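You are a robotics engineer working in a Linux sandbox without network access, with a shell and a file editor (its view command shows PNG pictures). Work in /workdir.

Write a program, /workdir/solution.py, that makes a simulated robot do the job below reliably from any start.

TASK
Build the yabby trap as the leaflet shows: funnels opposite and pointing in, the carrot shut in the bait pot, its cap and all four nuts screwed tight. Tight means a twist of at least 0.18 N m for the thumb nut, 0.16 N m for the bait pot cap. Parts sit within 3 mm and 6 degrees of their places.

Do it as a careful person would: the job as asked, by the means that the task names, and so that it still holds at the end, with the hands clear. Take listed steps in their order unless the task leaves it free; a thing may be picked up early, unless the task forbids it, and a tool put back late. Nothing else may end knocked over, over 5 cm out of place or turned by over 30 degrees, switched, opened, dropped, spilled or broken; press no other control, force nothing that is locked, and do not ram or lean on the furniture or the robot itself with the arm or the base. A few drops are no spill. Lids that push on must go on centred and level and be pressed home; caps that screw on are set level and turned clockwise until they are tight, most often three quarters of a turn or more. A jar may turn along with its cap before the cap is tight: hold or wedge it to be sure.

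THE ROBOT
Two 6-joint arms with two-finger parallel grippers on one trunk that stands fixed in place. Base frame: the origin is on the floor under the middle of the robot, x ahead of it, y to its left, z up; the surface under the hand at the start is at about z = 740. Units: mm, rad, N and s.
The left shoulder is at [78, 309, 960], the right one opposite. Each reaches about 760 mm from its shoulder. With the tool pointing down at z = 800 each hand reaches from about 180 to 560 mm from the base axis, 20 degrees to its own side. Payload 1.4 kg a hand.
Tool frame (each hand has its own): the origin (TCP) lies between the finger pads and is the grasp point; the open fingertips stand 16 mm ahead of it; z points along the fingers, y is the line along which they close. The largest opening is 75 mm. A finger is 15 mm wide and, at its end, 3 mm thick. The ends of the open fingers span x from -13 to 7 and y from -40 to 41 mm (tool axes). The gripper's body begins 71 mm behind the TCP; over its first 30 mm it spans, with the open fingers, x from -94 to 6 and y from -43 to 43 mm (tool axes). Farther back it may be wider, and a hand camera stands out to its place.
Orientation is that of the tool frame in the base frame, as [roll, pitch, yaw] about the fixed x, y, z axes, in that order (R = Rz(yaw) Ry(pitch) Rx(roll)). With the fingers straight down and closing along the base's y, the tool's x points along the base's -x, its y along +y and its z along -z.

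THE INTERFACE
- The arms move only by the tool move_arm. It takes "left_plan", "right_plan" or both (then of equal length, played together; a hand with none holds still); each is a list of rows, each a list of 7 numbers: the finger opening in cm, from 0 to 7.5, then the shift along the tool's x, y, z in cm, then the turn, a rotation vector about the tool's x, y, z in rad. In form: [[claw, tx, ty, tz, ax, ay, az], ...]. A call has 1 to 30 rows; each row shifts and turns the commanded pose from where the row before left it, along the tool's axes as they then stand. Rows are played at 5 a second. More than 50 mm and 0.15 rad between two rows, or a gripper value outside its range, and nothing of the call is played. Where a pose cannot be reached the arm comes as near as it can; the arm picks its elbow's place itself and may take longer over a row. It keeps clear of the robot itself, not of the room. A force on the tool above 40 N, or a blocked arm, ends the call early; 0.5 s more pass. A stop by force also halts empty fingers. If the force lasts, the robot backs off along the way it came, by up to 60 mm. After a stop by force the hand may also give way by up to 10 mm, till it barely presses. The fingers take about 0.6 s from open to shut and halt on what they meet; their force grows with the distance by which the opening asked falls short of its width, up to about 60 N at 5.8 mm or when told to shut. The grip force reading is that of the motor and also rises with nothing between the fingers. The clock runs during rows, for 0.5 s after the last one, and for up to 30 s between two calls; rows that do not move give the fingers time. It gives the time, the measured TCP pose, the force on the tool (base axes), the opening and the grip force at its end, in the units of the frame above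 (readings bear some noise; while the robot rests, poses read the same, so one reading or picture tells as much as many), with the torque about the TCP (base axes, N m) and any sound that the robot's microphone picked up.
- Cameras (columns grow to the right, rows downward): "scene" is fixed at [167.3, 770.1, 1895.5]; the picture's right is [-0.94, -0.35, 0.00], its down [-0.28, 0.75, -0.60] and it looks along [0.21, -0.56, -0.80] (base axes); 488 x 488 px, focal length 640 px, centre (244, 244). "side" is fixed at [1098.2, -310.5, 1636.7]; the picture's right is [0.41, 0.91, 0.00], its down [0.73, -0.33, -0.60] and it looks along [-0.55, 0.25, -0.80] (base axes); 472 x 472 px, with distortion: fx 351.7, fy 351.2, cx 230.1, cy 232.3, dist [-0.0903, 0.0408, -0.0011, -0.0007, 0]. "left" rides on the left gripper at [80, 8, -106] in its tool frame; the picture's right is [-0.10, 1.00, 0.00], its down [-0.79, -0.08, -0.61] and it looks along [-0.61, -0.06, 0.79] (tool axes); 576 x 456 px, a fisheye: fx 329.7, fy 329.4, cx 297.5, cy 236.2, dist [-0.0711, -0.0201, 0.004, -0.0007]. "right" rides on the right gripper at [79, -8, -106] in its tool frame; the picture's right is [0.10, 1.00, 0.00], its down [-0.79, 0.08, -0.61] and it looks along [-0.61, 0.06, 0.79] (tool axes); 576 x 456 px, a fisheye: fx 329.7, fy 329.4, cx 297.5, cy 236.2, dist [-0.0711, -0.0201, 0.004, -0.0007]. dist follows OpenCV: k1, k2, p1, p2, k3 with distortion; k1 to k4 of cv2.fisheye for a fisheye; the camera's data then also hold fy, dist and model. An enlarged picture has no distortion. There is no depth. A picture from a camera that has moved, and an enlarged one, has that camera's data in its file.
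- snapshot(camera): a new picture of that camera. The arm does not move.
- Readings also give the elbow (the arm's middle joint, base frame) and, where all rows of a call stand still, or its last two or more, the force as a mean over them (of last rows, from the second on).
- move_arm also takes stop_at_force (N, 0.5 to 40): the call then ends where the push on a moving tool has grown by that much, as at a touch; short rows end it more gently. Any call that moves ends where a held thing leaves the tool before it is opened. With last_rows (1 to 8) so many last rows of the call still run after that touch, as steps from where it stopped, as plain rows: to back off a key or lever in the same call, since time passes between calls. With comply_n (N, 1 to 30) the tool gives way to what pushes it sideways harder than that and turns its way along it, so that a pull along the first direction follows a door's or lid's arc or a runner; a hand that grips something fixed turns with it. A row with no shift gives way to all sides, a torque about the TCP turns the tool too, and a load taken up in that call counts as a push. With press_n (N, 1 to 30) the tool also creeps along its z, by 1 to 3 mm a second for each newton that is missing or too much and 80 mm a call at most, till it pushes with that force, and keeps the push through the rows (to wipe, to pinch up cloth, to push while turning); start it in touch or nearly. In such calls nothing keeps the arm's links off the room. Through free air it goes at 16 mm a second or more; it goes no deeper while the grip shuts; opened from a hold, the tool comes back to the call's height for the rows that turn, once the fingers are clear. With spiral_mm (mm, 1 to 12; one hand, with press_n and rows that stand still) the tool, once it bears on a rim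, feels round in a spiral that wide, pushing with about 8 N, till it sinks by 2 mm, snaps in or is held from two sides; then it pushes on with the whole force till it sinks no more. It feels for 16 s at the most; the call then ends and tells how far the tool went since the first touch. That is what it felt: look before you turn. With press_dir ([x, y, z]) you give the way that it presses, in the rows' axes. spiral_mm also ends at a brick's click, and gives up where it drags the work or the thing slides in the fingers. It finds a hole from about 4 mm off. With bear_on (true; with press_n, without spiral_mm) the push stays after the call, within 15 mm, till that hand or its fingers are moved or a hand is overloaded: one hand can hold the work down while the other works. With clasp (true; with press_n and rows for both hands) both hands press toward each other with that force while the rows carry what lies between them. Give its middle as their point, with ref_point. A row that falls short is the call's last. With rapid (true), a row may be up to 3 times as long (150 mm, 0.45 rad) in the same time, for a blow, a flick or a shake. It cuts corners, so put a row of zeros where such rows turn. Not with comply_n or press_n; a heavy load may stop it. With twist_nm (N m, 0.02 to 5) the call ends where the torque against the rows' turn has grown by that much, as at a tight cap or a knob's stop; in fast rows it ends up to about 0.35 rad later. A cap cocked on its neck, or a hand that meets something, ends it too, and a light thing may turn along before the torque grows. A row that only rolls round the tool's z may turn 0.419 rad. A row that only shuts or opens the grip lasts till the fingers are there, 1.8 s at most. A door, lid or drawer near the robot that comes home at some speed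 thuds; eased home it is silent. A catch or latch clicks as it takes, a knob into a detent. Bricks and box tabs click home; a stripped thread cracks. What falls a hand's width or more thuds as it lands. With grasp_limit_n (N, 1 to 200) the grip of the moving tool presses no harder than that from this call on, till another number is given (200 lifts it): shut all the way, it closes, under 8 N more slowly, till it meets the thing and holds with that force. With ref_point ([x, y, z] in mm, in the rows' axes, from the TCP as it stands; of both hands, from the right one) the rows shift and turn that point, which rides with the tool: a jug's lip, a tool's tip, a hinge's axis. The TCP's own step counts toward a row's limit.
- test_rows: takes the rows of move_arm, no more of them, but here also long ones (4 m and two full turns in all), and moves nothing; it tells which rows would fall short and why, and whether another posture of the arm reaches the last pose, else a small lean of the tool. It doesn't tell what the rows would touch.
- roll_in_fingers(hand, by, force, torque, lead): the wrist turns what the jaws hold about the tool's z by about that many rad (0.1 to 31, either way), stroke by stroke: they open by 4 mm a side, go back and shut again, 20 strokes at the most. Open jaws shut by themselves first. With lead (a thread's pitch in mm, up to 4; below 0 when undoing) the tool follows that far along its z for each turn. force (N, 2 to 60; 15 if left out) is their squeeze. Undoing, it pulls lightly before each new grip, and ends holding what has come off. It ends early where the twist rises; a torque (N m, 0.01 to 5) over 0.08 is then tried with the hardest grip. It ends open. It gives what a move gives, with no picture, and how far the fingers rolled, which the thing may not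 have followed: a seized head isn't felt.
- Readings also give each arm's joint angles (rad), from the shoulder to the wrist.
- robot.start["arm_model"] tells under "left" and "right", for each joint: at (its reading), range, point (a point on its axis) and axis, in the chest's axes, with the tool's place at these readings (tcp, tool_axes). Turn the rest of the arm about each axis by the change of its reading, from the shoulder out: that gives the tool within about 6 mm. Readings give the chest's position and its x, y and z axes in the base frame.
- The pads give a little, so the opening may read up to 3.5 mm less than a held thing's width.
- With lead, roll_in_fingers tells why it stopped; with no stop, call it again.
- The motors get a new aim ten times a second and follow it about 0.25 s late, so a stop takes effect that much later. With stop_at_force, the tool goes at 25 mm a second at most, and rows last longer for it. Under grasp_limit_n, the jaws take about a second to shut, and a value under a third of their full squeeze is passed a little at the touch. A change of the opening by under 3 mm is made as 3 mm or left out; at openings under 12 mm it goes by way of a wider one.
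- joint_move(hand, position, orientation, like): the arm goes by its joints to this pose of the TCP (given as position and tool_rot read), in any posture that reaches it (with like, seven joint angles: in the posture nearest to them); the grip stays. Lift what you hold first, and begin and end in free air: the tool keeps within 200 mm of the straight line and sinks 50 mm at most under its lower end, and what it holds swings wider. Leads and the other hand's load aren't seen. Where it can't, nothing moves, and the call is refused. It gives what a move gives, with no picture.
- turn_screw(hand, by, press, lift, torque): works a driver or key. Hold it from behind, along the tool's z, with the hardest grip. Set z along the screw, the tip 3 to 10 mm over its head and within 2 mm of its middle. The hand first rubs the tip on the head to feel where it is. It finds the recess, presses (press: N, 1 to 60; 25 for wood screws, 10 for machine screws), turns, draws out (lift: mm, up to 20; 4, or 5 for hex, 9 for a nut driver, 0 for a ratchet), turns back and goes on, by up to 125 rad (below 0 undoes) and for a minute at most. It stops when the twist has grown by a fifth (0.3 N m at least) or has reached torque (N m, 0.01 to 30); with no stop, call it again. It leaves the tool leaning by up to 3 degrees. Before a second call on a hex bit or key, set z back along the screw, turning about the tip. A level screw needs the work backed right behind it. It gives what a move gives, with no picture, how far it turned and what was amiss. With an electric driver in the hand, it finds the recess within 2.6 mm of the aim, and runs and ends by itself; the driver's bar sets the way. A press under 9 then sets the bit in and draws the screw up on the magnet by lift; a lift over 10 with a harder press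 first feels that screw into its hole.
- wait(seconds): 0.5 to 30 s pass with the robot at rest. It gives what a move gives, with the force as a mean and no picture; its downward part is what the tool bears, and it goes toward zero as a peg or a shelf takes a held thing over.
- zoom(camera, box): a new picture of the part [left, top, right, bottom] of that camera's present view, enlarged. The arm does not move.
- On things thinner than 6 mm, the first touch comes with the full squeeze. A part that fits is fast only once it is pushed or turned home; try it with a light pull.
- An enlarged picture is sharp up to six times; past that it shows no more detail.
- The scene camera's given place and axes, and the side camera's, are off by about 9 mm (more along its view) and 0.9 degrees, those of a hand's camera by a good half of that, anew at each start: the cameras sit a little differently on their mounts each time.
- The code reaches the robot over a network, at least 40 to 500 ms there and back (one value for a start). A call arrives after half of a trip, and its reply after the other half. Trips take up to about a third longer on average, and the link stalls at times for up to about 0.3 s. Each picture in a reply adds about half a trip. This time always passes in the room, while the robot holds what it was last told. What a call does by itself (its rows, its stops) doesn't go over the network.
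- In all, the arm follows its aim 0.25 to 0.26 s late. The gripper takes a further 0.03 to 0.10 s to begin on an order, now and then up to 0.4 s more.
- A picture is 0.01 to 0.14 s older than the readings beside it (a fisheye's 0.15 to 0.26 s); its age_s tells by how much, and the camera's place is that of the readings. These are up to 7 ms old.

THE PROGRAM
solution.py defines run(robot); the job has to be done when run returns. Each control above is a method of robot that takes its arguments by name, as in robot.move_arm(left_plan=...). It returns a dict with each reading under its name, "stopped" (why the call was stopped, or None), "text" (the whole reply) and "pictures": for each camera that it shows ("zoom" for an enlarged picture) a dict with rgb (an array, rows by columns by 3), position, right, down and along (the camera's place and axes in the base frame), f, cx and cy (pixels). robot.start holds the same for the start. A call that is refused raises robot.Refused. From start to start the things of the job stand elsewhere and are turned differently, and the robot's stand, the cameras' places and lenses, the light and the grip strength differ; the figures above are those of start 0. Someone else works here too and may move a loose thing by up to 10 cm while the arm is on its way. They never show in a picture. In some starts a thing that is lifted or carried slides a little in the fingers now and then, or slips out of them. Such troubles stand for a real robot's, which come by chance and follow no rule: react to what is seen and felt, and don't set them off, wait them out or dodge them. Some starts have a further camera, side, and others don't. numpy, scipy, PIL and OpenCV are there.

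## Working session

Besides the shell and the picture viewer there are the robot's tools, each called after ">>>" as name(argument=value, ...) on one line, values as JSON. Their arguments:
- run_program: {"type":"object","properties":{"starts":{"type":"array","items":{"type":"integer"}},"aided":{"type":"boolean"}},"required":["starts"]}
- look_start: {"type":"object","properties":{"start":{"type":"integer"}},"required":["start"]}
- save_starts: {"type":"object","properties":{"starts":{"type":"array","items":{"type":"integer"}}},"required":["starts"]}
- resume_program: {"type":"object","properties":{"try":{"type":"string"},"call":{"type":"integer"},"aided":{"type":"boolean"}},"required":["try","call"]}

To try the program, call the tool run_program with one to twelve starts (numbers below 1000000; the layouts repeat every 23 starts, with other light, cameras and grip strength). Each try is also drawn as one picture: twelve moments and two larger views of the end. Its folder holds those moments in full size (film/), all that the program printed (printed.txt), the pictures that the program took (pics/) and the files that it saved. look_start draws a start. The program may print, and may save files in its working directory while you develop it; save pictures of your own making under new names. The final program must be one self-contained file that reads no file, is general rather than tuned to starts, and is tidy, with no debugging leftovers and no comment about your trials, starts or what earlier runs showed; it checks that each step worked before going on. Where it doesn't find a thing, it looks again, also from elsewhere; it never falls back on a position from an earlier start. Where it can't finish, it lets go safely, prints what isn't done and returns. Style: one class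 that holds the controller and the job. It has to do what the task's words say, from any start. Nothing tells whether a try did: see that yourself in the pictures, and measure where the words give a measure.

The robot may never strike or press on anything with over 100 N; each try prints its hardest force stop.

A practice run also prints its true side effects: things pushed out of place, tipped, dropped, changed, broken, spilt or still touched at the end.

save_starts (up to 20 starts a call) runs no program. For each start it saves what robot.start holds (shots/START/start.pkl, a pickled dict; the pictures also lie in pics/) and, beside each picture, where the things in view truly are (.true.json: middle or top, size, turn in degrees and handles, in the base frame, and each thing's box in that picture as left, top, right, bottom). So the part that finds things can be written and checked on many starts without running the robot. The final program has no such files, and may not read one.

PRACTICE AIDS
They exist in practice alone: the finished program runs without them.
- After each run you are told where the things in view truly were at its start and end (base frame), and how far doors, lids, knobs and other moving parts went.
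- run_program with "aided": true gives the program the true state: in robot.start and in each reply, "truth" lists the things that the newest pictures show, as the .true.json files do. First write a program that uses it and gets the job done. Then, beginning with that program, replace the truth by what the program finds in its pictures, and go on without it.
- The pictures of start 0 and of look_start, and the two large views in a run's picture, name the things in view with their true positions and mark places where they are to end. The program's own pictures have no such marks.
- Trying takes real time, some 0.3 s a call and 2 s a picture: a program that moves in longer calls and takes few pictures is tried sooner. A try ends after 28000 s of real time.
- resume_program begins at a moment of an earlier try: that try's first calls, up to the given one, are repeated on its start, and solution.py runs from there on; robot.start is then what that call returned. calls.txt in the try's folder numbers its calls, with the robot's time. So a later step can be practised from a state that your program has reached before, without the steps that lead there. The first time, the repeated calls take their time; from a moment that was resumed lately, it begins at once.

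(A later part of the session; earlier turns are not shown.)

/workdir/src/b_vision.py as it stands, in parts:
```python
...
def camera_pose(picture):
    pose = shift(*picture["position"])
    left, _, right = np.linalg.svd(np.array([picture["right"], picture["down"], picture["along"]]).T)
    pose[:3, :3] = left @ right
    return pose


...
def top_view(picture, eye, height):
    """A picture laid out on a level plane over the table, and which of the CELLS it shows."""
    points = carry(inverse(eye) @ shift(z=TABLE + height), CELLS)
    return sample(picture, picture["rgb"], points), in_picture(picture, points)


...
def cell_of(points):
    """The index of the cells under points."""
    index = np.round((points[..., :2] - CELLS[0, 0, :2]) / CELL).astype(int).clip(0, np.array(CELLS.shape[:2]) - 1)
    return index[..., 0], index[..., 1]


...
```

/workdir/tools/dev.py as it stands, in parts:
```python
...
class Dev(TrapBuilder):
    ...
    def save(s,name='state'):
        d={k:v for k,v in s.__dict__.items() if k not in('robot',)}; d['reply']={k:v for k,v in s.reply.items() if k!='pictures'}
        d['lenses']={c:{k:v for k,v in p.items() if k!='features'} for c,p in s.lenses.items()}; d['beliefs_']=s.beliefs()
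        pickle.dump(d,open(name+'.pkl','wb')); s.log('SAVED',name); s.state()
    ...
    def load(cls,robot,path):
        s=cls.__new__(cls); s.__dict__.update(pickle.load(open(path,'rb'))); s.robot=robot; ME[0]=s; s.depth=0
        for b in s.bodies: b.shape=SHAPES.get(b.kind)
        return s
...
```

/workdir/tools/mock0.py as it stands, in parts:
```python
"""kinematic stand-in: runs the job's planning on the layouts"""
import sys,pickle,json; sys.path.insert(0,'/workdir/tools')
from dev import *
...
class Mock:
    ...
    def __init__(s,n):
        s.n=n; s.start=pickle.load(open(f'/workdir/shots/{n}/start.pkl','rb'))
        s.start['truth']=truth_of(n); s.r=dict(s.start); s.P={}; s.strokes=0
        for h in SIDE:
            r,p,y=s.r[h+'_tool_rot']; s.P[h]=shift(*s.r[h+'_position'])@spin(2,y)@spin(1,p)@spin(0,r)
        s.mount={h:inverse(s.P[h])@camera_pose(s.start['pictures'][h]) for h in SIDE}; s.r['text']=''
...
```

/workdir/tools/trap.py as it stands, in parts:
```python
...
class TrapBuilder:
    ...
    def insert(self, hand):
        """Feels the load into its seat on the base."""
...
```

View /workdir/runs/031_start230/film.png

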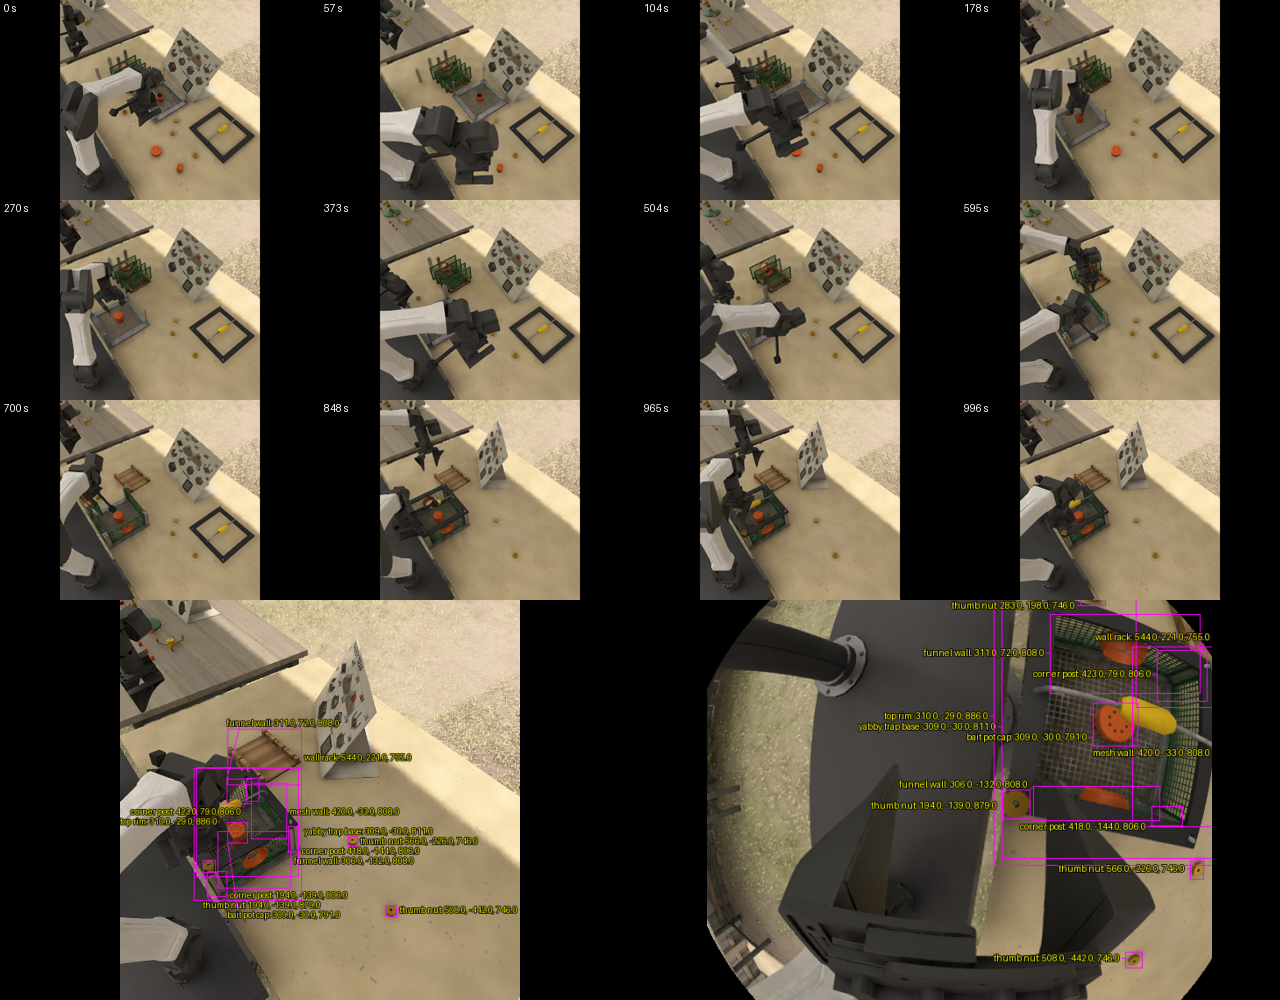

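```bash
cd /workdir; sed -n 1121,1345p runs/031_start230/log.txt | cut -c1-200; ls runs/031_start230 runs/031_start230/film
```

```text
 447  740  > mount rim
 447  740   > fetch rim
 447  740    > recheck
 449  740     fit 577 scene base match 0.55 n 96 surprise 2.1 stout 0.9 move [-0.1  0.  -0.1 -0.8  0.4  0.8]
 449  740     fit 578 side base match 0.67 n 41 surprise 1.6 stout 0.9 move [-0.   0.  -0.  -0.8  0.6  1. ]
 449  740     fit 579 scene rim match 0.99 n 108 surprise 0.7 stout 0.1 move [ 0.   0.  -0.1  0.7  0.5  0.6]
 449  740     fit 580 side rim match 0.96 n 55 surprise 1.4 stout 0.3 move [ 0.   0.  -0.1  0.9 -0.2  1.3]
 449  740     fit 581 scene nut match 0.95 n 9 surprise 0.5 stout -0.4 move [ 0.   0.  -0.   0.3 -0.1 -0.1]
 449  740     fit 582 side nut match 0.99 n 13 surprise 0.6 stout -0.6 move [ 0.   0.   0.   0.1 -0.2 -0. ]
 449  740     fit 583 scene nut match 0.97 n 14 surprise 0.9 stout -0.5 move [-0.  -0.  -0.  -0.4  0.1 -0.1]
 449  740     fit 584 side nut none
 449  740     fit 585 scene nut match 0.99 n 14 surprise 0.6 stout -0.4 move [ 0.  -0.  -0.  -0.4  0.1 -0.1]
 449  740     fit 586 side nut match 0.98 n 13 surprise 1.2 stout -0.9 move [-0.  -0.  -0.  -0.4  0.3  0.8]
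 449  740     fit 587 scene nut match 0.98 n 13 surprise 0.7 stout -0.4 move [ 0.  -0.  -0.  -0.2  0.1 -0.2]
 449  740     fit 588 side nut match 0.95 n 13 surprise 1.2 stout -0.8 move [-0.  -0.  -0.  -0.5  0.2  0.5]
 449  740     > search
 449  740    > take rim@717,-424 choice(right tilt 45 at [ 5.5 -1.2 43.1] goal P(307 -26 862 y179 t0) cost 1.49)
 449  740     > go right P(670 -415 826 y-171 t45) P(691 -419 804 y-171 t45) P(712 -423 783 y-171 t45) P(712 -423 813 y-171 t45)
 452  750     fit 589 right rim match 0.96 n 174 surprise 1.7 stout -0.2 move [ 0.  -0.   0.   0.6  0.1  0.5]
 455  754     fit 590 right rim match 0.93 n 163 surprise 1.3 stout -0.1 move [ 0.  -0.  -0.1  0.1  0.8  0.4]
 456  756     grip 0 r tcp [ 710.9 -423.2  783.3] lag [  3  29 -35  20  -4   2] F [-3.9, -0.3, 0.7] T [0.07, 0.03, -0.01] gap 25.3 59.7
 457  758   < fetch rim@711,-424 
 457  758   > insert right
 457  758    > go right P(301 -25 950 y-172 t45) P(301 -25 925 y-172 t45) P(301 -25 905 y-172 t45)
 459  766    > view left [rim@308,-24 base@307,-26] [307.3 -26.5 882. ] [200 450] [P(301 -25 925 y-172 t45) P(301 -25 905 y-172 t45)]
 460  768    < view True 
 460  768    > aim_at right P(307 -27 894 y179 t0) [left]
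 461  768     fit 591 left base match 0.59 n 104 surprise 1.0 stout -0.3 move [-0.   0.1 -0.  -0.9 -0.3  0.1]
 461  768     fit 592 left rim match 0.40 n 169 surprise 0.9 stout 0.8 move [ 0.2 -0.2 -0.1  0.1  0.1 -0.4] LOW
 461  768     fit 593 left rim match 0.40 n 169 surprise 0.8 stout 0.8 move [ 0.2 -0.3 -0.2  0.1  0.1 -0.4] LOW
 461  768     fit 594 left rim match 0.40 n 169 surprise 0.8 stout 0.8 move [ 0.2 -0.3 -0.2  0.2 -0.1 -0.3] LOW
 462  768     fit 595 left base match 0.90 n 21 surprise 1.1 stout -0.4 move [ 0.  -0.   0.1  0.2 -0.  -0. ]
 462  768     fit 596 left rim match 0.61 n 162 surprise 1.9 stout 1.6 move [ 0.2 -0.3 -0.1  1.  -0.  -0.8]
 463  768     fit 597 left base none
 463  768     fit 598 left rim match 0.77 n 214 surprise 2.1 stout -0.2 move [-0.   0.4 -0.1 -0.7 -1.   1.2]
 464  768     fit 599 left base match 0.72 n 44 surprise 0.6 stout -0.0 move [-0.  -0.   0.   0.1 -0.   0. ]
 464  768     fit 600 left rim match 0.62 n 113 surprise 2.4 stout 1.4 move [ 0.1 -0.1  0.1  0.1 -0.2 -0.2]
 465  768     fit 601 left base match 0.73 n 65 surprise 1.1 stout 0.1 move [-0.   0.  -0.   0.   0.1 -0.1]
 465  768     fit 602 left rim match 0.38 n 79 surprise 1.0 stout 0.7 move [ 0.  0. -0.  0. -0. -0.] LOW
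 465  768    < aim_at True 
 466  772    > aim_at right P(307 -27 882 y179 t0) [left right]
 467  772     fit 603 left base match 0.59 n 96 surprise 0.7 stout 0.2 move [-0.   0.   0.  -0.2 -0.2  0. ]
 467  772     fit 604 left rim match 0.38 n 168 surprise 2.1 stout 1.7 move [-0.3 -0.2 -0.1  1.2 -0.1 -0.5] LOW
 467  772     fit 605 left rim match 0.35 n 156 surprise 1.6 stout 1.5 move [-0.2 -0.1 -0.1  1.1 -0.2 -0.4] LOW
 467  772     fit 606 left rim match 0.26 n 164 surprise 1.8 stout 1.7 move [-0.7  2.2  3.5  6.5 -0.5 -1.1] LOW
 468  772     fit 607 left base match 0.96 n 21 surprise 0.7 stout -0.4 move [ 0.   0.   0.   0.1 -0.  -0. ]
 468  772     fit 608 left rim match 0.49 n 147 surprise 1.5 stout 1.4 move [ 0.  -0.  -0.   0.   0.1 -0. ]
 469  772     fit 609 left base none
 469  772     fit 610 left rim match 0.91 n 182 surprise 2.4 stout 0.0 move [ 0.1  0.  -0.1  0.3  0.4 -0. ]
 470  772     fit 611 left base match 0.67 n 56 surprise 1.3 stout 0.2 move [ 0.  -0.   0.   0.2  0.3  0.1]
 470  772     fit 612 left rim match 0.42 n 107 surprise 1.7 stout 0.5 move [ 0.1 -0.   0.   0.  -0.3 -0.1] LOW
 471  772     fit 613 left base match 0.72 n 61 surprise 1.1 stout 0.3 move [-0.   0.  -0.   0.   0.1 -0. ]
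 471  772     fit 614 left rim match 0.29 n 75 surprise 1.3 stout 1.2 move [ 0.  0. -0. -0. -0. -0.] LOW
 472  772     fit 615 right base match 0.63 n 58 surprise 1.3 stout -1.2 move [-0.  -0.  -0.   0.3 -0.2  0.1]
 472  772     fit 616 right rim match 0.85 n 166 surprise 2.5 stout -0.6 move [-0.1  0.  -0.  -0.7 -0.2  0.4]
 473  772     fit 617 right base match 0.65 n 56 surprise 1.4 stout -1.3 move [-0.  -0.   0.  -0.1 -0.1  0. ]
 473  772     fit 618 right rim match 0.86 n 167 surprise 1.0 stout -0.5 move [-0.   0.  -0.  -0.1 -0.   0. ]
 474  772     fit 619 right base match 0.85 n 20 surprise 1.9 stout -1.4 move [-0.  -0.   0.1  0.1 -0.   0. ]
 474  772     fit 620 right rim match 0.95 n 450 surprise 1.3 stout 0.7 move [ 0.   0.  -0.  -0.  -0.1  0.1]
 475  772     fit 621 right base match 0.75 n 23 surprise 1.8 stout -1.2 move [-0.  -0.   0.  -0.1  0.  -0. ]
 475  772     fit 622 right rim match 0.93 n 386 surprise 3.2 stout 1.4 move [-0.1  0.   0.   0.  -0.1  0.2]
 476  772     fit 623 right base match 0.67 n 149 surprise 1.2 stout -1.2 move [-0. -0.  0. -0. -0. -0.]
 476  772     fit 624 right rim match 0.89 n 381 surprise 2.8 stout -0.7 move [-0.1 -0.1 -0.   0.  -0.   0.2]
 476  772    < aim_at True 
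 477  779    pushed miss [0.5 0.6 0.9] r tcp [300.5 -25.4 923.5] lag [ -5   4  -9 -10   7  -4] F [0.2, -0.5, -0.1] T [-0.06, -0.03, 0.02] gap 25.3 60.5
 477  779    > wiggle right P(307 -27 882 y179 t0) 0 0.00
 478  780     pushed miss [-1.4  0.9 -1.9] r tcp [298.6 -25.1 921.6] lag [ -2   5  -7  12 -10  -5] F [1.7, 0.3, -0.8] T [0.02, -0.07, 0.16] gap 25.3 60.0
 478  780    < wiggle [-1.4  0.8 -2.5 -1.4  1.2 -3.9 -1.9  1.2 -3.6 -1.9  0.8 -2.2] 
 478  780    > wiggle right P(307 -27 882 y179 t0) 2 0.01
 479  786     pushed miss [-1.1 -0.1 -6.7] r tcp [299.1 -26.1 914.8] lag [-4 -3 -6  5  3 -1] F [0.1, -1.8, -1.8] T [0.02, -0.07, 0.18] gap 25.3 59.9
 479  786    < wiggle [ -1.8  -0.4  -6.6  -1.8  -1.   -9.8  -1.3  -1.  -13.1  -1.3  -0.5  -9.8] 
 479  786    > aim_at right P(307 -27 882 y179 t0) [left]
 480  786     fit 625 left base match 0.57 n 107 surprise 0.7 stout -0.0 move [-0.  -0.  -0.1  0.3 -0.   0. ]
 480  786     fit 626 left rim match 0.33 n 162 surprise 0.6 stout 0.5 move [-0.2 -0.1 -0.1 -0.1 -0.1 -0.1] LOW
 480  786     fit 627 left rim match 0.34 n 162 surprise 0.5 stout 0.5 move [-0.2 -0.1 -0.1 -0.1 -0.1 -0.2] LOW
 480  786     fit 628 left rim match 0.33 n 164 surprise 0.4 stout 0.4 move [-0.2 -0.  -0.1 -0.1 -0.2 -0.2] LOW
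 481  786     fit 629 left base none
 481  786     fit 630 left rim match 0.23 n 128 surprise 2.1 stout 1.8 move [ 0.1 -0.  -0.  -0.1  0.2 -0.3] LOW
 482  786     fit 631 left base match 0.90 n 8 surprise 0.8 stout -0.3 move [-0.  -0.   0.   0.1  0.   0.1]
 482  786     fit 632 left rim match 0.69 n 181 surprise 1.8 stout -0.0 move [-0.1 -0.  -0.  -0.5 -0.1  0.1]
 483  786     fit 633 left base match 0.76 n 66 surprise 1.9 stout 1.1 move [-0.   0.   0.1  0.  -0.1  0.1]
 483  786     fit 634 left rim match 0.41 n 136 surprise 0.5 stout 0.1 move [-0. -0. -0. -0.  0. -0.] LOW
 484  786     fit 635 left base match 0.65 n 63 surprise 1.6 stout 1.3 move [-0.  -0.  -0.   0.   0.2  0. ]
 484  786     fit 636 left rim match 0.13 n 79 surprise 0.7 stout 0.7 move [ 0.  0. -0. -0. -0. -0.] LOW
 484  786    < aim_at True 
 485  790    grip 0 r tcp [299.1 -25.7 914.9] lag [-5 -4 -4  3  4 -1] F [-0.4, -3.4, -3.0] T [0.04, -0.09, 0.14] gap 25.4 13.9
 485  790    > lower right P(307 -27 862 y179 t0)
 486  792     pushed miss [0.5 1.5 1.5] r tcp [300.5 -24.3 906.1] lag [ -1   8   6 -14  15  -8] F [0.8, 0.4, 1.6] T [0.11, 0.02, 0.08] gap 25.4 14.1
 486  792    > wiggle right P(307 -27 862 y179 t0) 0 0 2.00
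 487  793     pushed miss [-0.3  1.   0.7] r tcp [299.7 -24.9 905.3] lag [ -1   6  11   5 -15   0] F [0.4, -1.6, 2.1] T [-0.02, 0.12, 0.04] gap 25.4 14.5
 487  793    < wiggle [-0.3  1.   0.7 -0.3  1.3 -0.2 -0.6  1.3  0.6 -0.6  1.   1.6] 
 487  793   < insert None cpu 3
 487  793   > release right
 488  794    pushed miss [1.2 0.  1.6] r tcp [300.9 -24.8 906.9] lag [  0  -5 -15 -10  23  -4] F [-1.3, -1.1, -1.9] T [0.04, 0.08, -0.05] gap 25.4 14.3
 489  795    grip 48 r tcp [302.7 -24.1 909.6] lag [  0  -6  -6 -15  15  -6] F [-0.5, -2.1, -0.9] T [0.02, 0.08, 0.08] gap 47.5 0.0
 490  797   > height_over_seat rim@306,-26
 491  797    fit 637 right base match 0.42 n 55 surprise 1.4 stout 0.2 move [ 0.  -0.1  0.   1.2  0.1  0.4] LOW
 491  797    fit 638 right base match 0.50 n 55 surprise 1.3 stout 0.2 move [ 0.1 -0.1  0.1  1.9  0.2  0.5]
 491  797    fit 639 right base match 0.59 n 48 surprise 1.9 stout -0.3 move [ 0.  -0.   0.  11.1  0.1  0.1]
 491  797    fit 640 right rim match 0.45 n 193 surprise 2.2 stout -0.5 move [-0.3 -0.1 -0.1 -1.2 -0.6  0.6] LOW
 492  797    fit 641 left base match 0.42 n 120 surprise 0.2 stout -0.1 move [-0.  -0.   0.   0.1  0.2  0. ] LOW
 492  797    fit 642 left base match 0.44 n 116 surprise 0.7 stout 0.1 move [-0.   0.   0.  -1.7  0.1  0. ] LOW
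 492  797    fit 643 left base match 0.55 n 115 surprise 1.8 stout -0.3 move [ -0.    0.   -0.1 -11.1   0.3  -0. ]
 492  797    fit 644 left rim match 0.32 n 169 surprise 2.7 stout 2.2 move [-0.2  0.1 -0.2 -0.1  0.2 -1.4] LOW
 492  797    > view right [rim@306,-26 base@306,-26] [306.8 -26.7 865.3] [170 350]
 493  803    < view True 
 494  803    fit 645 right base match 0.62 n 42 surprise 1.5 stout 0.2 move [-0.   0.1  0.1  0.1 -0.6 -0.7]
 494  803    fit 646 right rim match 0.48 n 200 surprise 1.9 stout 0.0 move [ 0.  -0.1  0.1 -1.  -0.   1.2]
 494  803   < height_over_seat 1.22 
 494  803  < mount None cpu 5
 494  803  SAVED s494
 494  803  left root [ -2.1 -17.8   0.1   4.5   1.9  -2.5] off [-20.5   3.3   5.4  34.3 -42.2 -32.7] flex [0.  0.8 0.1 4.7 6.1 0. ] back [-2.8 -0.9  0.  -0.3 -0.7 -0.4] sag [ 2.5 -7.3  2.8 -3.  -0.5  
 494  803  right root [ -2.9 -26.6   0.1  -2.3  -4.   -1.4] off [ -6.7  12.4   0.6  -7.  -50.7  62.9] flex [0.  0.7 0.4 4.  8.  0. ] back [-2.4 -0.1 -0.2 -0.2 -0.8 -0.6] sag [-2.   4.6 -5.1 -3.5 -1.9 
 494  803  > mount nut
 494  803   > fetch nut
 494  803    > recheck
 496  803     fit 647 scene base match 0.61 n 62 surprise 2.3 stout 0.3 move [-0.1 -0.  -0.  -1.4 -0.2  1.3]
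 496  803     fit 648 side base match 0.63 n 52 surprise 1.7 stout 0.9 move [-0.   0.   0.  -0.8  0.7  1.2]
 496  803     fit 649 scene nut none
 496  803     fit 650 side nut match 0.99 n 13 surprise 0.6 stout -0.6 move [ 0.  0.  0. -0. -0.  0.]
 496  803     fit 651 scene nut match 0.97 n 14 surprise 0.8 stout -0.5 move [-0.  -0.  -0.  -0.3  0.1 -0.1]
 496  803     fit 652 side nut none
 496  803     fit 653 scene nut match 0.99 n 14 surprise 0.5 stout -0.3 move [ 0.  -0.  -0.  -0.2  0.1 -0.1]
 496  803     fit 654 side nut none
 496  803     fit 655 scene nut match 0.98 n 13 surprise 0.7 stout -0.5 move [ 0.  -0.  -0.  -0.2  0.1 -0.2]
 496  803     fit 656 side nut none
 496  803     > search
 496  803    > take nut@497,-273 choice(right tilt 0 at [ 1.   0.3 18.5] goal P(193 -136 876 y29 t0) cost 0.83)
 496  803     > go right P(498 -273 818 y-165 t0) P(498 -273 788 y-165 t0) P(498 -273 758 y-165 t0) P(498 -273 793 y-165 t0)
 499  814     fit 657 right nut match 0.83 n 50 surprise 1.0 stout -0.7 move [-0.   0.1 -0.  -0.4 -0.3 -0.3]
 501  816     fit 658 right nut match 0.86 n 43 surprise 0.8 stout -0.7 move [ 0.  -0.  -0.   0.1 -0.1 -0. ]
 502  818     grip 0 r tcp [ 499.1 -272.7  758.4] lag [ 4 17 -3  0  6  3] F [-0.1, -1.8, 1.5] T [0.09, 0.03, 0.03] gap 24.0 59.6
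 503  820   < fetch nut@495,-273 
 503  820   > insert right
 503  820    > go right P(195 -135 925 y-136 t0) P(195 -135 900 y-136 t0) P(195 -135 894 y-136 t0)
 504  826    > aim_at right P(193 -136 894 y29 t0) [right]
 505  826     fit 659 right base match 0.51 n 161 surprise 0.9 stout 0.1 move [ 0.  -0.   0.  -0.5 -0.   0.1]
 505  826     fit 660 right nut match 0.83 n 20 surprise 0.9 stout -0.7 move [-0.1  0.5  0.   0.6  0.2 -0.6]
 506  826     fit 661 right base match 0.69 n 222 surprise 2.2 stout 0.5 move [ 0.   0.  -0.1 -0.2  0.2 -0. ]
 506  826     fit 662 right nut match 0.82 n 26 surprise 1.1 stout -0.4 move [-0.1 -0.2 -0.1  0.2  0.1 -0.1]
 506  826    < aim_at True 
 507  828    > aim_at right P(193 -136 882 y29 t0) [right]
 508  828     fit 663 right base match 0.57 n 158 surprise 1.3 stout -0.3 move [-0.   0.  -0.1  0.5 -0.7 -0.1]
 508  828     fit 664 right nut match 0.85 n 20 surprise 0.6 stout -0.4 move [-0.   0.5  0.1  0.   0.1 -0.2]
 509  828     fit 665 right base match 0.72 n 210 surprise 1.8 stout -0.5 move [-0.  -0.  -0.  -0.   0.3  0. ]
 509  828     fit 666 right nut match 0.87 n 25 surprise 1.2 stout -0.3 move [ 0.  -0.  -0.1 -0.   0.1  0.2]
 509  828    < aim_at True 
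 510  830    pushed miss [-0.   0.5 -0.2] r tcp [ 193.9 -135.4  899.1] lag [-2 13  1 -3  1 -3] F [-0.3, -0.1, 1.9] T [0.01, -0.01, 0.01] gap 24.0 59.9
 510  830    > wiggle right P(193 -137 882 y29 t0) 0 0
 511  832     pushed miss [ 1.1  0.7 -2.9] r tcp [ 195.1 -135.3  896.2] lag [ -4   7   5 -11   6  -4] F [3.3, 1.0, 1.9] T [-0.02, 0.14, 0.01] gap 24.0 60.0
 511  832    < wiggle [ 1.2  0.6 -5. ] 
 512  833    grip 0 r tcp [ 195.  -135.5  894.9] lag [-3  6  0 -5  6 -3] F [0.0, 0.0, 0.2] T [-0.04, 0.09, 0.01] gap 24.5 14.9
 512  833    > lower right P(193 -137 876 y29 t0)
 513  834     pushed miss [ 0.8  0.5 -0.3] r tcp [ 194.7 -135.4  894.5] lag [ 0 -7  7 -5 -6 -2] F [1.5, 0.3, -0.3] T [-0.04, 0.06, -0.02] gap 24.3 13.4
 513  834    > wiggle right P(193 -137 876 y29 t0) 0 0.00 2.00
 514  835     pushed miss [ 1.3  0.5 -0.2] r tcp [ 195.3 -135.4  894.3] lag [  1   5  21 -30   3  -3] F [1.3, 2.6, 6.3] T [-0.04, 0.07, -0.03] gap 24.3 14.4
 514  835    < wiggle [ 1.4  0.5 -0.5] 
 514  835   > release right
 515  836    pushed miss [ 0.2 -0.   0.2] r tcp [ 195.4 -135.4  894.5] lag [ 2  3 -4 -5  3 -3] F [1.1, 1.9, 0.0] T [-0.02, -0.01, -0.03] gap 24.3 13.9
 516  838    grip 48 r tcp [ 195.4 -135.2  894.6] lag [ 1  4 -4 -4  3 -4] F [0.4, 1.2, 0.6] T [0.02, 0.02, -0.02] gap 48.3 0.0
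 517  839   > screw nut@192,-136 None
 517  839    > go right P(192 -136 918 y-8 t0) P(193 -137 896 y108 t0)
 520  848    fit 667 right base match 0.56 n 43 surprise 1.8 stout 0.4 move [ 0.1 -0.1  0.3  0.7  0.8  0.5]
 520  848    fit 668 right nut match 0.61 n 27 surprise 1.3 stout -0.6 move [ 0.  -0.  -0.  -0.5 -0.3  2.7]
 522  852    grip 0 r tcp [ 193.3 -135.8  897. ] lag [-3  5  2  4  4  0] F [0.3, -1.2, -0.3] T [0.11, 0.01, 0.04] gap 24.8 22.2
 524  861    pushed miss [-2.5  1.9  1.3] r tcp [ 191.  -135.6  896.1] lag [ 3 -3  2  4 16 14] F [2.4, 1.5, 1.4] T [0.01, -0.02, 0.07] gap 24.6 21.6
 525  862    grip 48 r tcp [ 192.1 -136.8  895.7] lag [ 1 -2  2  2  5 -1] F [3.4, 1.6, -0.5] T [0.06, 0.05, 0.05] gap 47.7 0.0
 526  866    pushed miss [-0.2  0.3  0.4] r tcp [ 192.3 -136.9  901.4] lag [ -6  -3   2   7   0 -12] F [0.6, 2.9, 0.5] T [0.02, -0.06, -0.03] gap 47.7 0.0
 527  866    fit 669 right base match 0.59 n 44 surprise 1.5 stout 0.5 move [ 0.1 -0.1  0.1  0.9  0.8  0.6]
 527  866    fit 670 right nut match 0.69 n 30 surprise 1.8 stout -1.6 move [ 0.  -0.  -0.  -0.3 -0.1 -0.8]
 529  870    grip 0 r tcp [ 192.9 -135.3  894.8] lag [2 0 2 6 5 1] F [1.1, -0.8, -0.2] T [0.05, 0.04, -0.01] gap 23.7 22.1
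 531  883    pushed miss [-3.   1.7  1.1] r tcp [ 191.1 -136.7  893.6] lag [ 2 -1 -1  4 16  8] F [2.8, 1.6, 0.3] T [0.17, -0.06, 0.07] gap 23.5 22.4
 532  884    grip 48 r tcp [ 192.1 -137.9  893.3] lag [ 2  0 -1  4  5  7] F [1.9, 1.3, -0.3] T [0.06, 0.01, 0.06] gap 47.5 0.0
 533  888    pushed miss [ 0.2 -0.9 -0.4] r tcp [ 192.9 -138.1  899.5] lag [-1  1 -4 11  0 -6] F [0.2, 0.8, -0.6] T [0.02, -0.01, -0.03] gap 47.5 0.1
 534  888    fit 671 right base match 0.64 n 44 surprise 1.2 stout 0.6 move [-0.  -0.   0.1  0.2 -0.3 -0.1]
 534  888    fit 672 right nut match 0.75 n 30 surprise 1.8 stout -1.4 move [-0.  -0.1 -0.  -0.4 -0.2 -0.1]
 536  892    grip 0 r tcp [ 193.  -135.7  895.9] lag [ 0  8 -3  6  4 -2] F [0.4, -2.4, -0.3] T [0.09, 0.02, 0.03] gap 25.0 21.5
 538  903    pushed miss [-2.4  2.4  0.8] r tcp [ 191.6 -136.5  894.5] lag [  4 -10   5   4  19  16] F [2.9, 2.2, 0.3] T [0.04, 0.02, 0.05] gap 24.8 20.8
 539  905    grip 48 r tcp [ 191.8 -138.7  893.8] lag [ 5  0 -4  7  9  7] F [0.1, 0.6, 0.3] T [0.05, 0.01, 0.06] gap 47.8 0.1
 540  909    pushed miss [ 0.7 -0.5  0.1] r tcp [ 193.4 -138.4  899.3] lag [ 1 -2  0  9  1 -5] F [-0.3, 2.9, 0.2] T [0.02, -0.02, -0.04] gap 47.8 0.2
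 541  909    fit 673 right base match 0.59 n 44 surprise 1.9 stout 0.1 move [ 0.1 -0.1  0.3  0.4  1.   0.5]
 541  909    fit 674 right nut match 0.79 n 30 surprise 1.5 stout -1.4 move [-0.  -0.  -0.  -0.2  0.1 -0.3]
 543  913    grip 0 r tcp [ 193.  -135.9  894.4] lag [-1  7 -6  9  4 -1] F [1.1, -0.5, 0.9] T [0.06, 0.05, 0.05] gap 24.6 22.7
 545  923    pushed miss [-2.9  2.6  1.1] r tcp [ 191.5 -136.9  893.2] lag [ 4 -4  1  6 21 13] F [1.1, 0.8, 2.7] T [0.0, -0.13, 0.04] gap 24.3 21.2
 546  924    grip 48 r tcp [ 191.6 -138.5  892.5] lag [ 2  1 -4  6 11  4] F [3.6, 1.1, 1.1] T [0.0, 0.05, 0.06] gap 48.3 0.0
 547  929    pushed miss [ 0.3 -0.5  0.3] r tcp [ 193.3 -138.5  898.9] lag [-3  3 -4 11 -2 -8] F [0.4, 2.9, 0.3] T [0.0, -0.01, -0.03] gap 48.3 0.1
 548  929    fit 675 right base match 0.60 n 44 surprise 0.6 stout 0.2 move [ 0.  -0.   0.1 -0.1  0.4  0.2]
 548  929    fit 676 right nut match 0.74 n 30 surprise 1.4 stout -1.4 move [-0.  -0.  -0.  -0.2  0.1 -0.3]
 550  933    grip 0 r tcp [ 193.3 -136.   892.8] lag [ 1  4 -7 12  3  1] F [-0.2, -0.4, 1.1] T [-0.09, 0.02, -0.01] gap 24.2 21.9
 552  944    pushed miss [-3.   2.8  1.2] r tcp [ 191.  -136.   891.8] lag [ 6  1 -4 11 26 14] F [1.6, 2.2, 1.0] T [0.03, -0.02, 0.06] gap 23.7 22.0
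 553  945    grip 48 r tcp [ 192.4 -138.2  890.9] lag [ 5  1 -4 10  7  5] F [2.5, 0.9, 1.3] T [0.01, 0.02, 0.02] gap 47.7 0.0
 554  950    pushed miss [ 0.5 -1.1 -1. ] r tcp [ 193.3 -139.1  896.7] lag [ 0 -1 -6 14 -1 -7] F [0.0, 2.0, 0.8] T [0.02, -0.07, -0.01] gap 47.7 0.0
 555  950    fit 677 right base match 0.47 n 42 surprise 0.7 stout 0.2 move [ 0.  -0.  -0.   0.5  0.1  0.2]
 555  950    fit 678 right base match 0.68 n 42 surprise 4.3 stout -0.1 move [ 0.2 -0.1 -0.4  6.3  6.3  1.2]
 555  950    fit 679 right nut match 0.14 n 31 surprise 2.5 stout 1.0 move [ 0.1 -0.2 -0.  -0.8 -1.8  0.9] LOW
 555  950    > lose nut@198,-132 is not on its thread
 555  950    < lose the nut is not on its thread 
 555  950   < screw SETBACK the nut is not on its thread
 555  950  < mount SETBACK the nut is not on its thread
 555  950  > recover
 556  952   > search
 556  952    > look scene
 557  952     fit 680 scene base match 0.55 n 65 surprise 2.8 stout 1.7 move [ 0.  -0.  -0.1 -0.2 -3.2  0.2]
 557  952    > look side
 558  952     fit 681 side base match 0.51 n 53 surprise 2.2 stout 0.3 move [-0.   0.   0.1 -0.5 -0.8  1. ]
 558  952    > look left
 559  952     fit 682 left base match 0.45 n 115 surprise 2.5 stout -0.3 move [-0.  -0.   0.1 -0.1 -1.9  0.1] LOW
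 559  952    > look right
 560  952     fit 683 right base match 0.43 n 54 surprise 1.8 stout -0.6 move [-0.1  0.1  0.  -0.9 -0.6 -0.6] LOW
 561  959    > look right
 562  959     fit 684 right base match 0.58 n 76 surprise 3.1 stout 1.5 move [-0.3  0.  -0.1  0.1 -2.9 -1.4]
 563  965   < search SETBACK the right arm was stopped on its way
 563  965  < recover SETBACK the right arm was stopped on its way
 563  965  > recover
 563  965   > search
 563  965    > look scene
 564  965     fit 685 scene base match 0.58 n 78 surprise 1.0 stout 0.5 move [-0.  -0.  -0.   0.1 -0.5  0.2]
 564  965    > look side
 565  965     fit 686 side base match 0.54 n 53 surprise 1.7 stout 0.5 move [-0.   0.   0.  -0.5 -0.2  1. ]
 565  965    > look left
 566  965     fit 687 left base match 0.42 n 118 surprise 1.6 stout -0.2 move [-0.  -0.   0.1  0.1 -0.8  0.1] LOW
 566  965    > look right
 567  965     fit 688 right base match 0.49 n 120 surprise 3.0 stout 0.4 move [-0.2  0.  -0.   0.  -2.6 -0.5]
 569  968   < search SETBACK the right arm was stopped on its way
 569  968  < recover SETBACK the right arm was stopped on its way
runs/031_start230:
calls.txt
film
film.png
fits
log.txt
pics
printed.txt
s109.pkl
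s150.pkl
s182.pkl
s209.pkl
s240.pkl
s271.pkl
s307.pkl
s357.pkl
s394.pkl
s447.pkl
s48.pkl
s494.pkl
s88.pkl
solution.py

runs/031_start230/film:
00_0s.png
01_57s.png
02_104s.png
03_178s.png
04_270s.png
05_373s.png
06_504s.png
07_595s.png
08_700s.png
09_848s.png
10_965s.png
11_996s.png
```

```bash
cd /workdir; python3 - <<'E'
import cv2,numpy as np
a=[cv2.imread('runs/031_start230/film/'+f) for f in ('08_700s.png','09_848s.png')]
print(a[0].shape)
cv2.imwrite('v/z.png',np.hstack([cv2.resize(i,None,fx=1.4,fy=1.4) for i in a]))
E
sed -n 1345,1400p runs/031_start230/log.txt | cut -c1-200; sed -n 555,590p runs/031_start230/calls.txt | cut -c1-260; python3 -c "
import json;d=json.load(open('shots/0/pics/000_scene.true.json'));print(d.keys());print([t['name'] for t in d['things']]);print({k:v for k,v in d.items() if k!='things'})"
```

```text
(400, 640, 3)
 569  968  < recover SETBACK the right arm was stopped on its way
 569  968  > recover
 569  968   > search
 569  968    > look scene
 570  968     fit 689 scene base match 0.57 n 77 surprise 0.7 stout 0.5 move [-0.  -0.  -0.  -0.  -0.3  0.2]
 570  968    > look side
 571  968     fit 690 side base match 0.52 n 53 surprise 1.5 stout 0.3 move [-0.   0.   0.  -0.5 -0.   0.9]
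 571  968    > look left
 572  968     fit 691 left base match 0.43 n 118 surprise 1.4 stout -0.2 move [-0.  -0.   0.1 -0.1 -0.7  0.1] LOW
 572  968    > look right
 573  968     fit 692 right base match 0.49 n 119 surprise 3.1 stout 0.8 move [-0.2 -0.   0.1  0.1 -2.4 -0.3]
 574  976   < search SETBACK the right arm was stopped on its way
 574  976  < recover SETBACK the right arm was stopped on its way
 574  976  > recover
 574  976   > search
 574  976    > look scene
 575  976     fit 693 scene base match 0.57 n 70 surprise 0.5 stout 0.1 move [-0.  -0.  -0.   0.1 -0.1  0.1]
 575  976    > look side
 576  976     fit 694 side base match 0.56 n 53 surprise 1.7 stout 0.5 move [-0.   0.   0.  -0.5 -0.1  1. ]
 576  976    > look left
 577  976     fit 695 left base match 0.46 n 116 surprise 1.0 stout -0.0 move [-0.  -0.   0.1  0.3 -0.3  0.1]
 577  976    > look right
 578  976     fit 696 right base match 0.43 n 35 surprise 1.9 stout 0.2 move [ 0.1 -0.1 -0.1  1.5  0.   0.9] LOW
 580  984   < search SETBACK the right arm was stopped on its way
 580  984  < recover SETBACK the right arm was stopped on its way
 580  984  > recover
 580  984   > search
 580  984    > look scene
 581  984     fit 697 scene base match 0.59 n 66 surprise 0.3 stout 0.1 move [-0.  -0.  -0.   0.  -0.1  0.1]
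 581  984    > look side
 582  984     fit 698 side base match 0.57 n 53 surprise 1.2 stout 0.7 move [-0.   0.   0.  -0.2  0.1  0.5]
 582  984    > look left
 583  984     fit 699 left base match 0.46 n 116 surprise 1.2 stout 0.2 move [-0.  -0.   0.1  0.4 -0.3  0.1]
 583  984    > look right
 584  984     fit 700 right base match 0.72 n 62 surprise 2.4 stout 1.5 move [ 0.1 -0.1  0.1  1.1  0.9  1. ]
 585  988   < search SETBACK the right arm was stopped on its way
 585  988  < recover SETBACK the right arm was stopped on its way
 585  988  > rest left
 586  994  < rest True 
 586  994  > rest right
 587  996  < rest SETBACK the right arm was stopped on its way
555 949.9 s snapshot
556 952.4 s move_arm
557 952.6 s snapshot
558 953.0 s snapshot
559 953.4 s snapshot
560 953.9 s snapshot
561 959.0 s move_arm
562 959.3 s snapshot
563 964.6 s move_arm
564 964.9 s snapshot
565 965.3 s snapshot
566 965.7 s snapshot
567 966.1 s snapshot
568 967.3 s move_arm
569 968.5 s move_arm
570 968.7 s snapshot
571 969.2 s snapshot
572 969.6 s snapshot
573 970.0 s snapshot
574 975.7 s move_arm
575 976.0 s snapshot
576 976.4 s snapshot
577 976.9 s snapshot
578 977.3 s snapshot
579 979.2 s move_arm
580 984.2 s move_arm
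581 984.5 s snapshot
582 984.9 s snapshot
583 985.3 s snapshot
584 985.7 s snapshot
585 988.5 s move_arm
586 993.8 s move_arm
587 996.0 s move_arm
dict_keys(['time_s', 'things'])
['yabby trap base', 'corner post', 'mesh wall', 'corner post', 'mesh wall', 'corner post', 'funnel wall', 'corner post', 'funnel wall', 'carrot chunk', 'top rim', 'thumb nut', 'thumb nut', 'thumb nut', 'thumb nut', 'bait pot cap']
{'time_s': 0.0}
```

View /workdir/v/z.png

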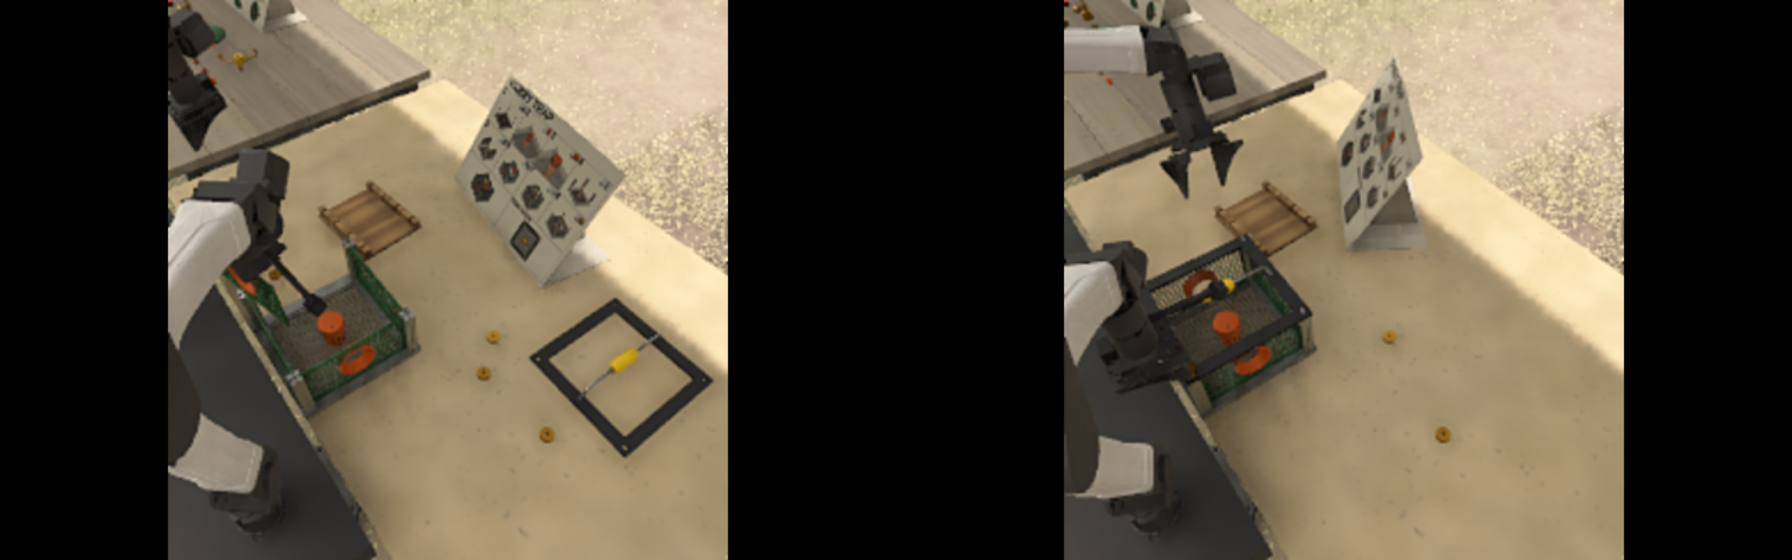

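```bash
cd /workdir; cat > tools/t6.py <<'E'
import sys,pickle; sys.path.insert(0,'/workdir/tools')
from dev import *
ims=[]
for n in sys.argv[1:]:
    st=pickle.load(open(f'/workdir/shots/{n}/start.pkl','rb')); p=st['pictures']['scene']
    rgb,seen=top_view(p,camera_pose(p),0)
    im=np.ascontiguousarray(rgb*seen[...,None]).astype(np.uint8)
    for x in range(200,1000,100):
        i=cell_of(np.array([x,0.]))[0]; im[i,::6]=(255,0,0) if x==800 else (0,0,255)
    for y in range(-800,801,200):
        j=cell_of(np.array([0.,y]))[1]; im[::6,j]=(255,0,0) if y==0 else (0,0,255)
    im=np.ascontiguousarray(im[::-1,::-1][:290,:,::-1]); cv2.putText(im,n,(5,20),0,.7,(255,255,255),2); ims.append(im)
while len(ims)%3: ims.append(ims[0]*0)
cv2.imwrite('/workdir/v/z.png',np.vstack([np.hstack(ims[i:i+3]) for i in range(0,len(ims),3)]))
E
python3 tools/t6.py 0 1 2 3 4 5 6 7 8 9 10 11
```

```text
(no output)
```

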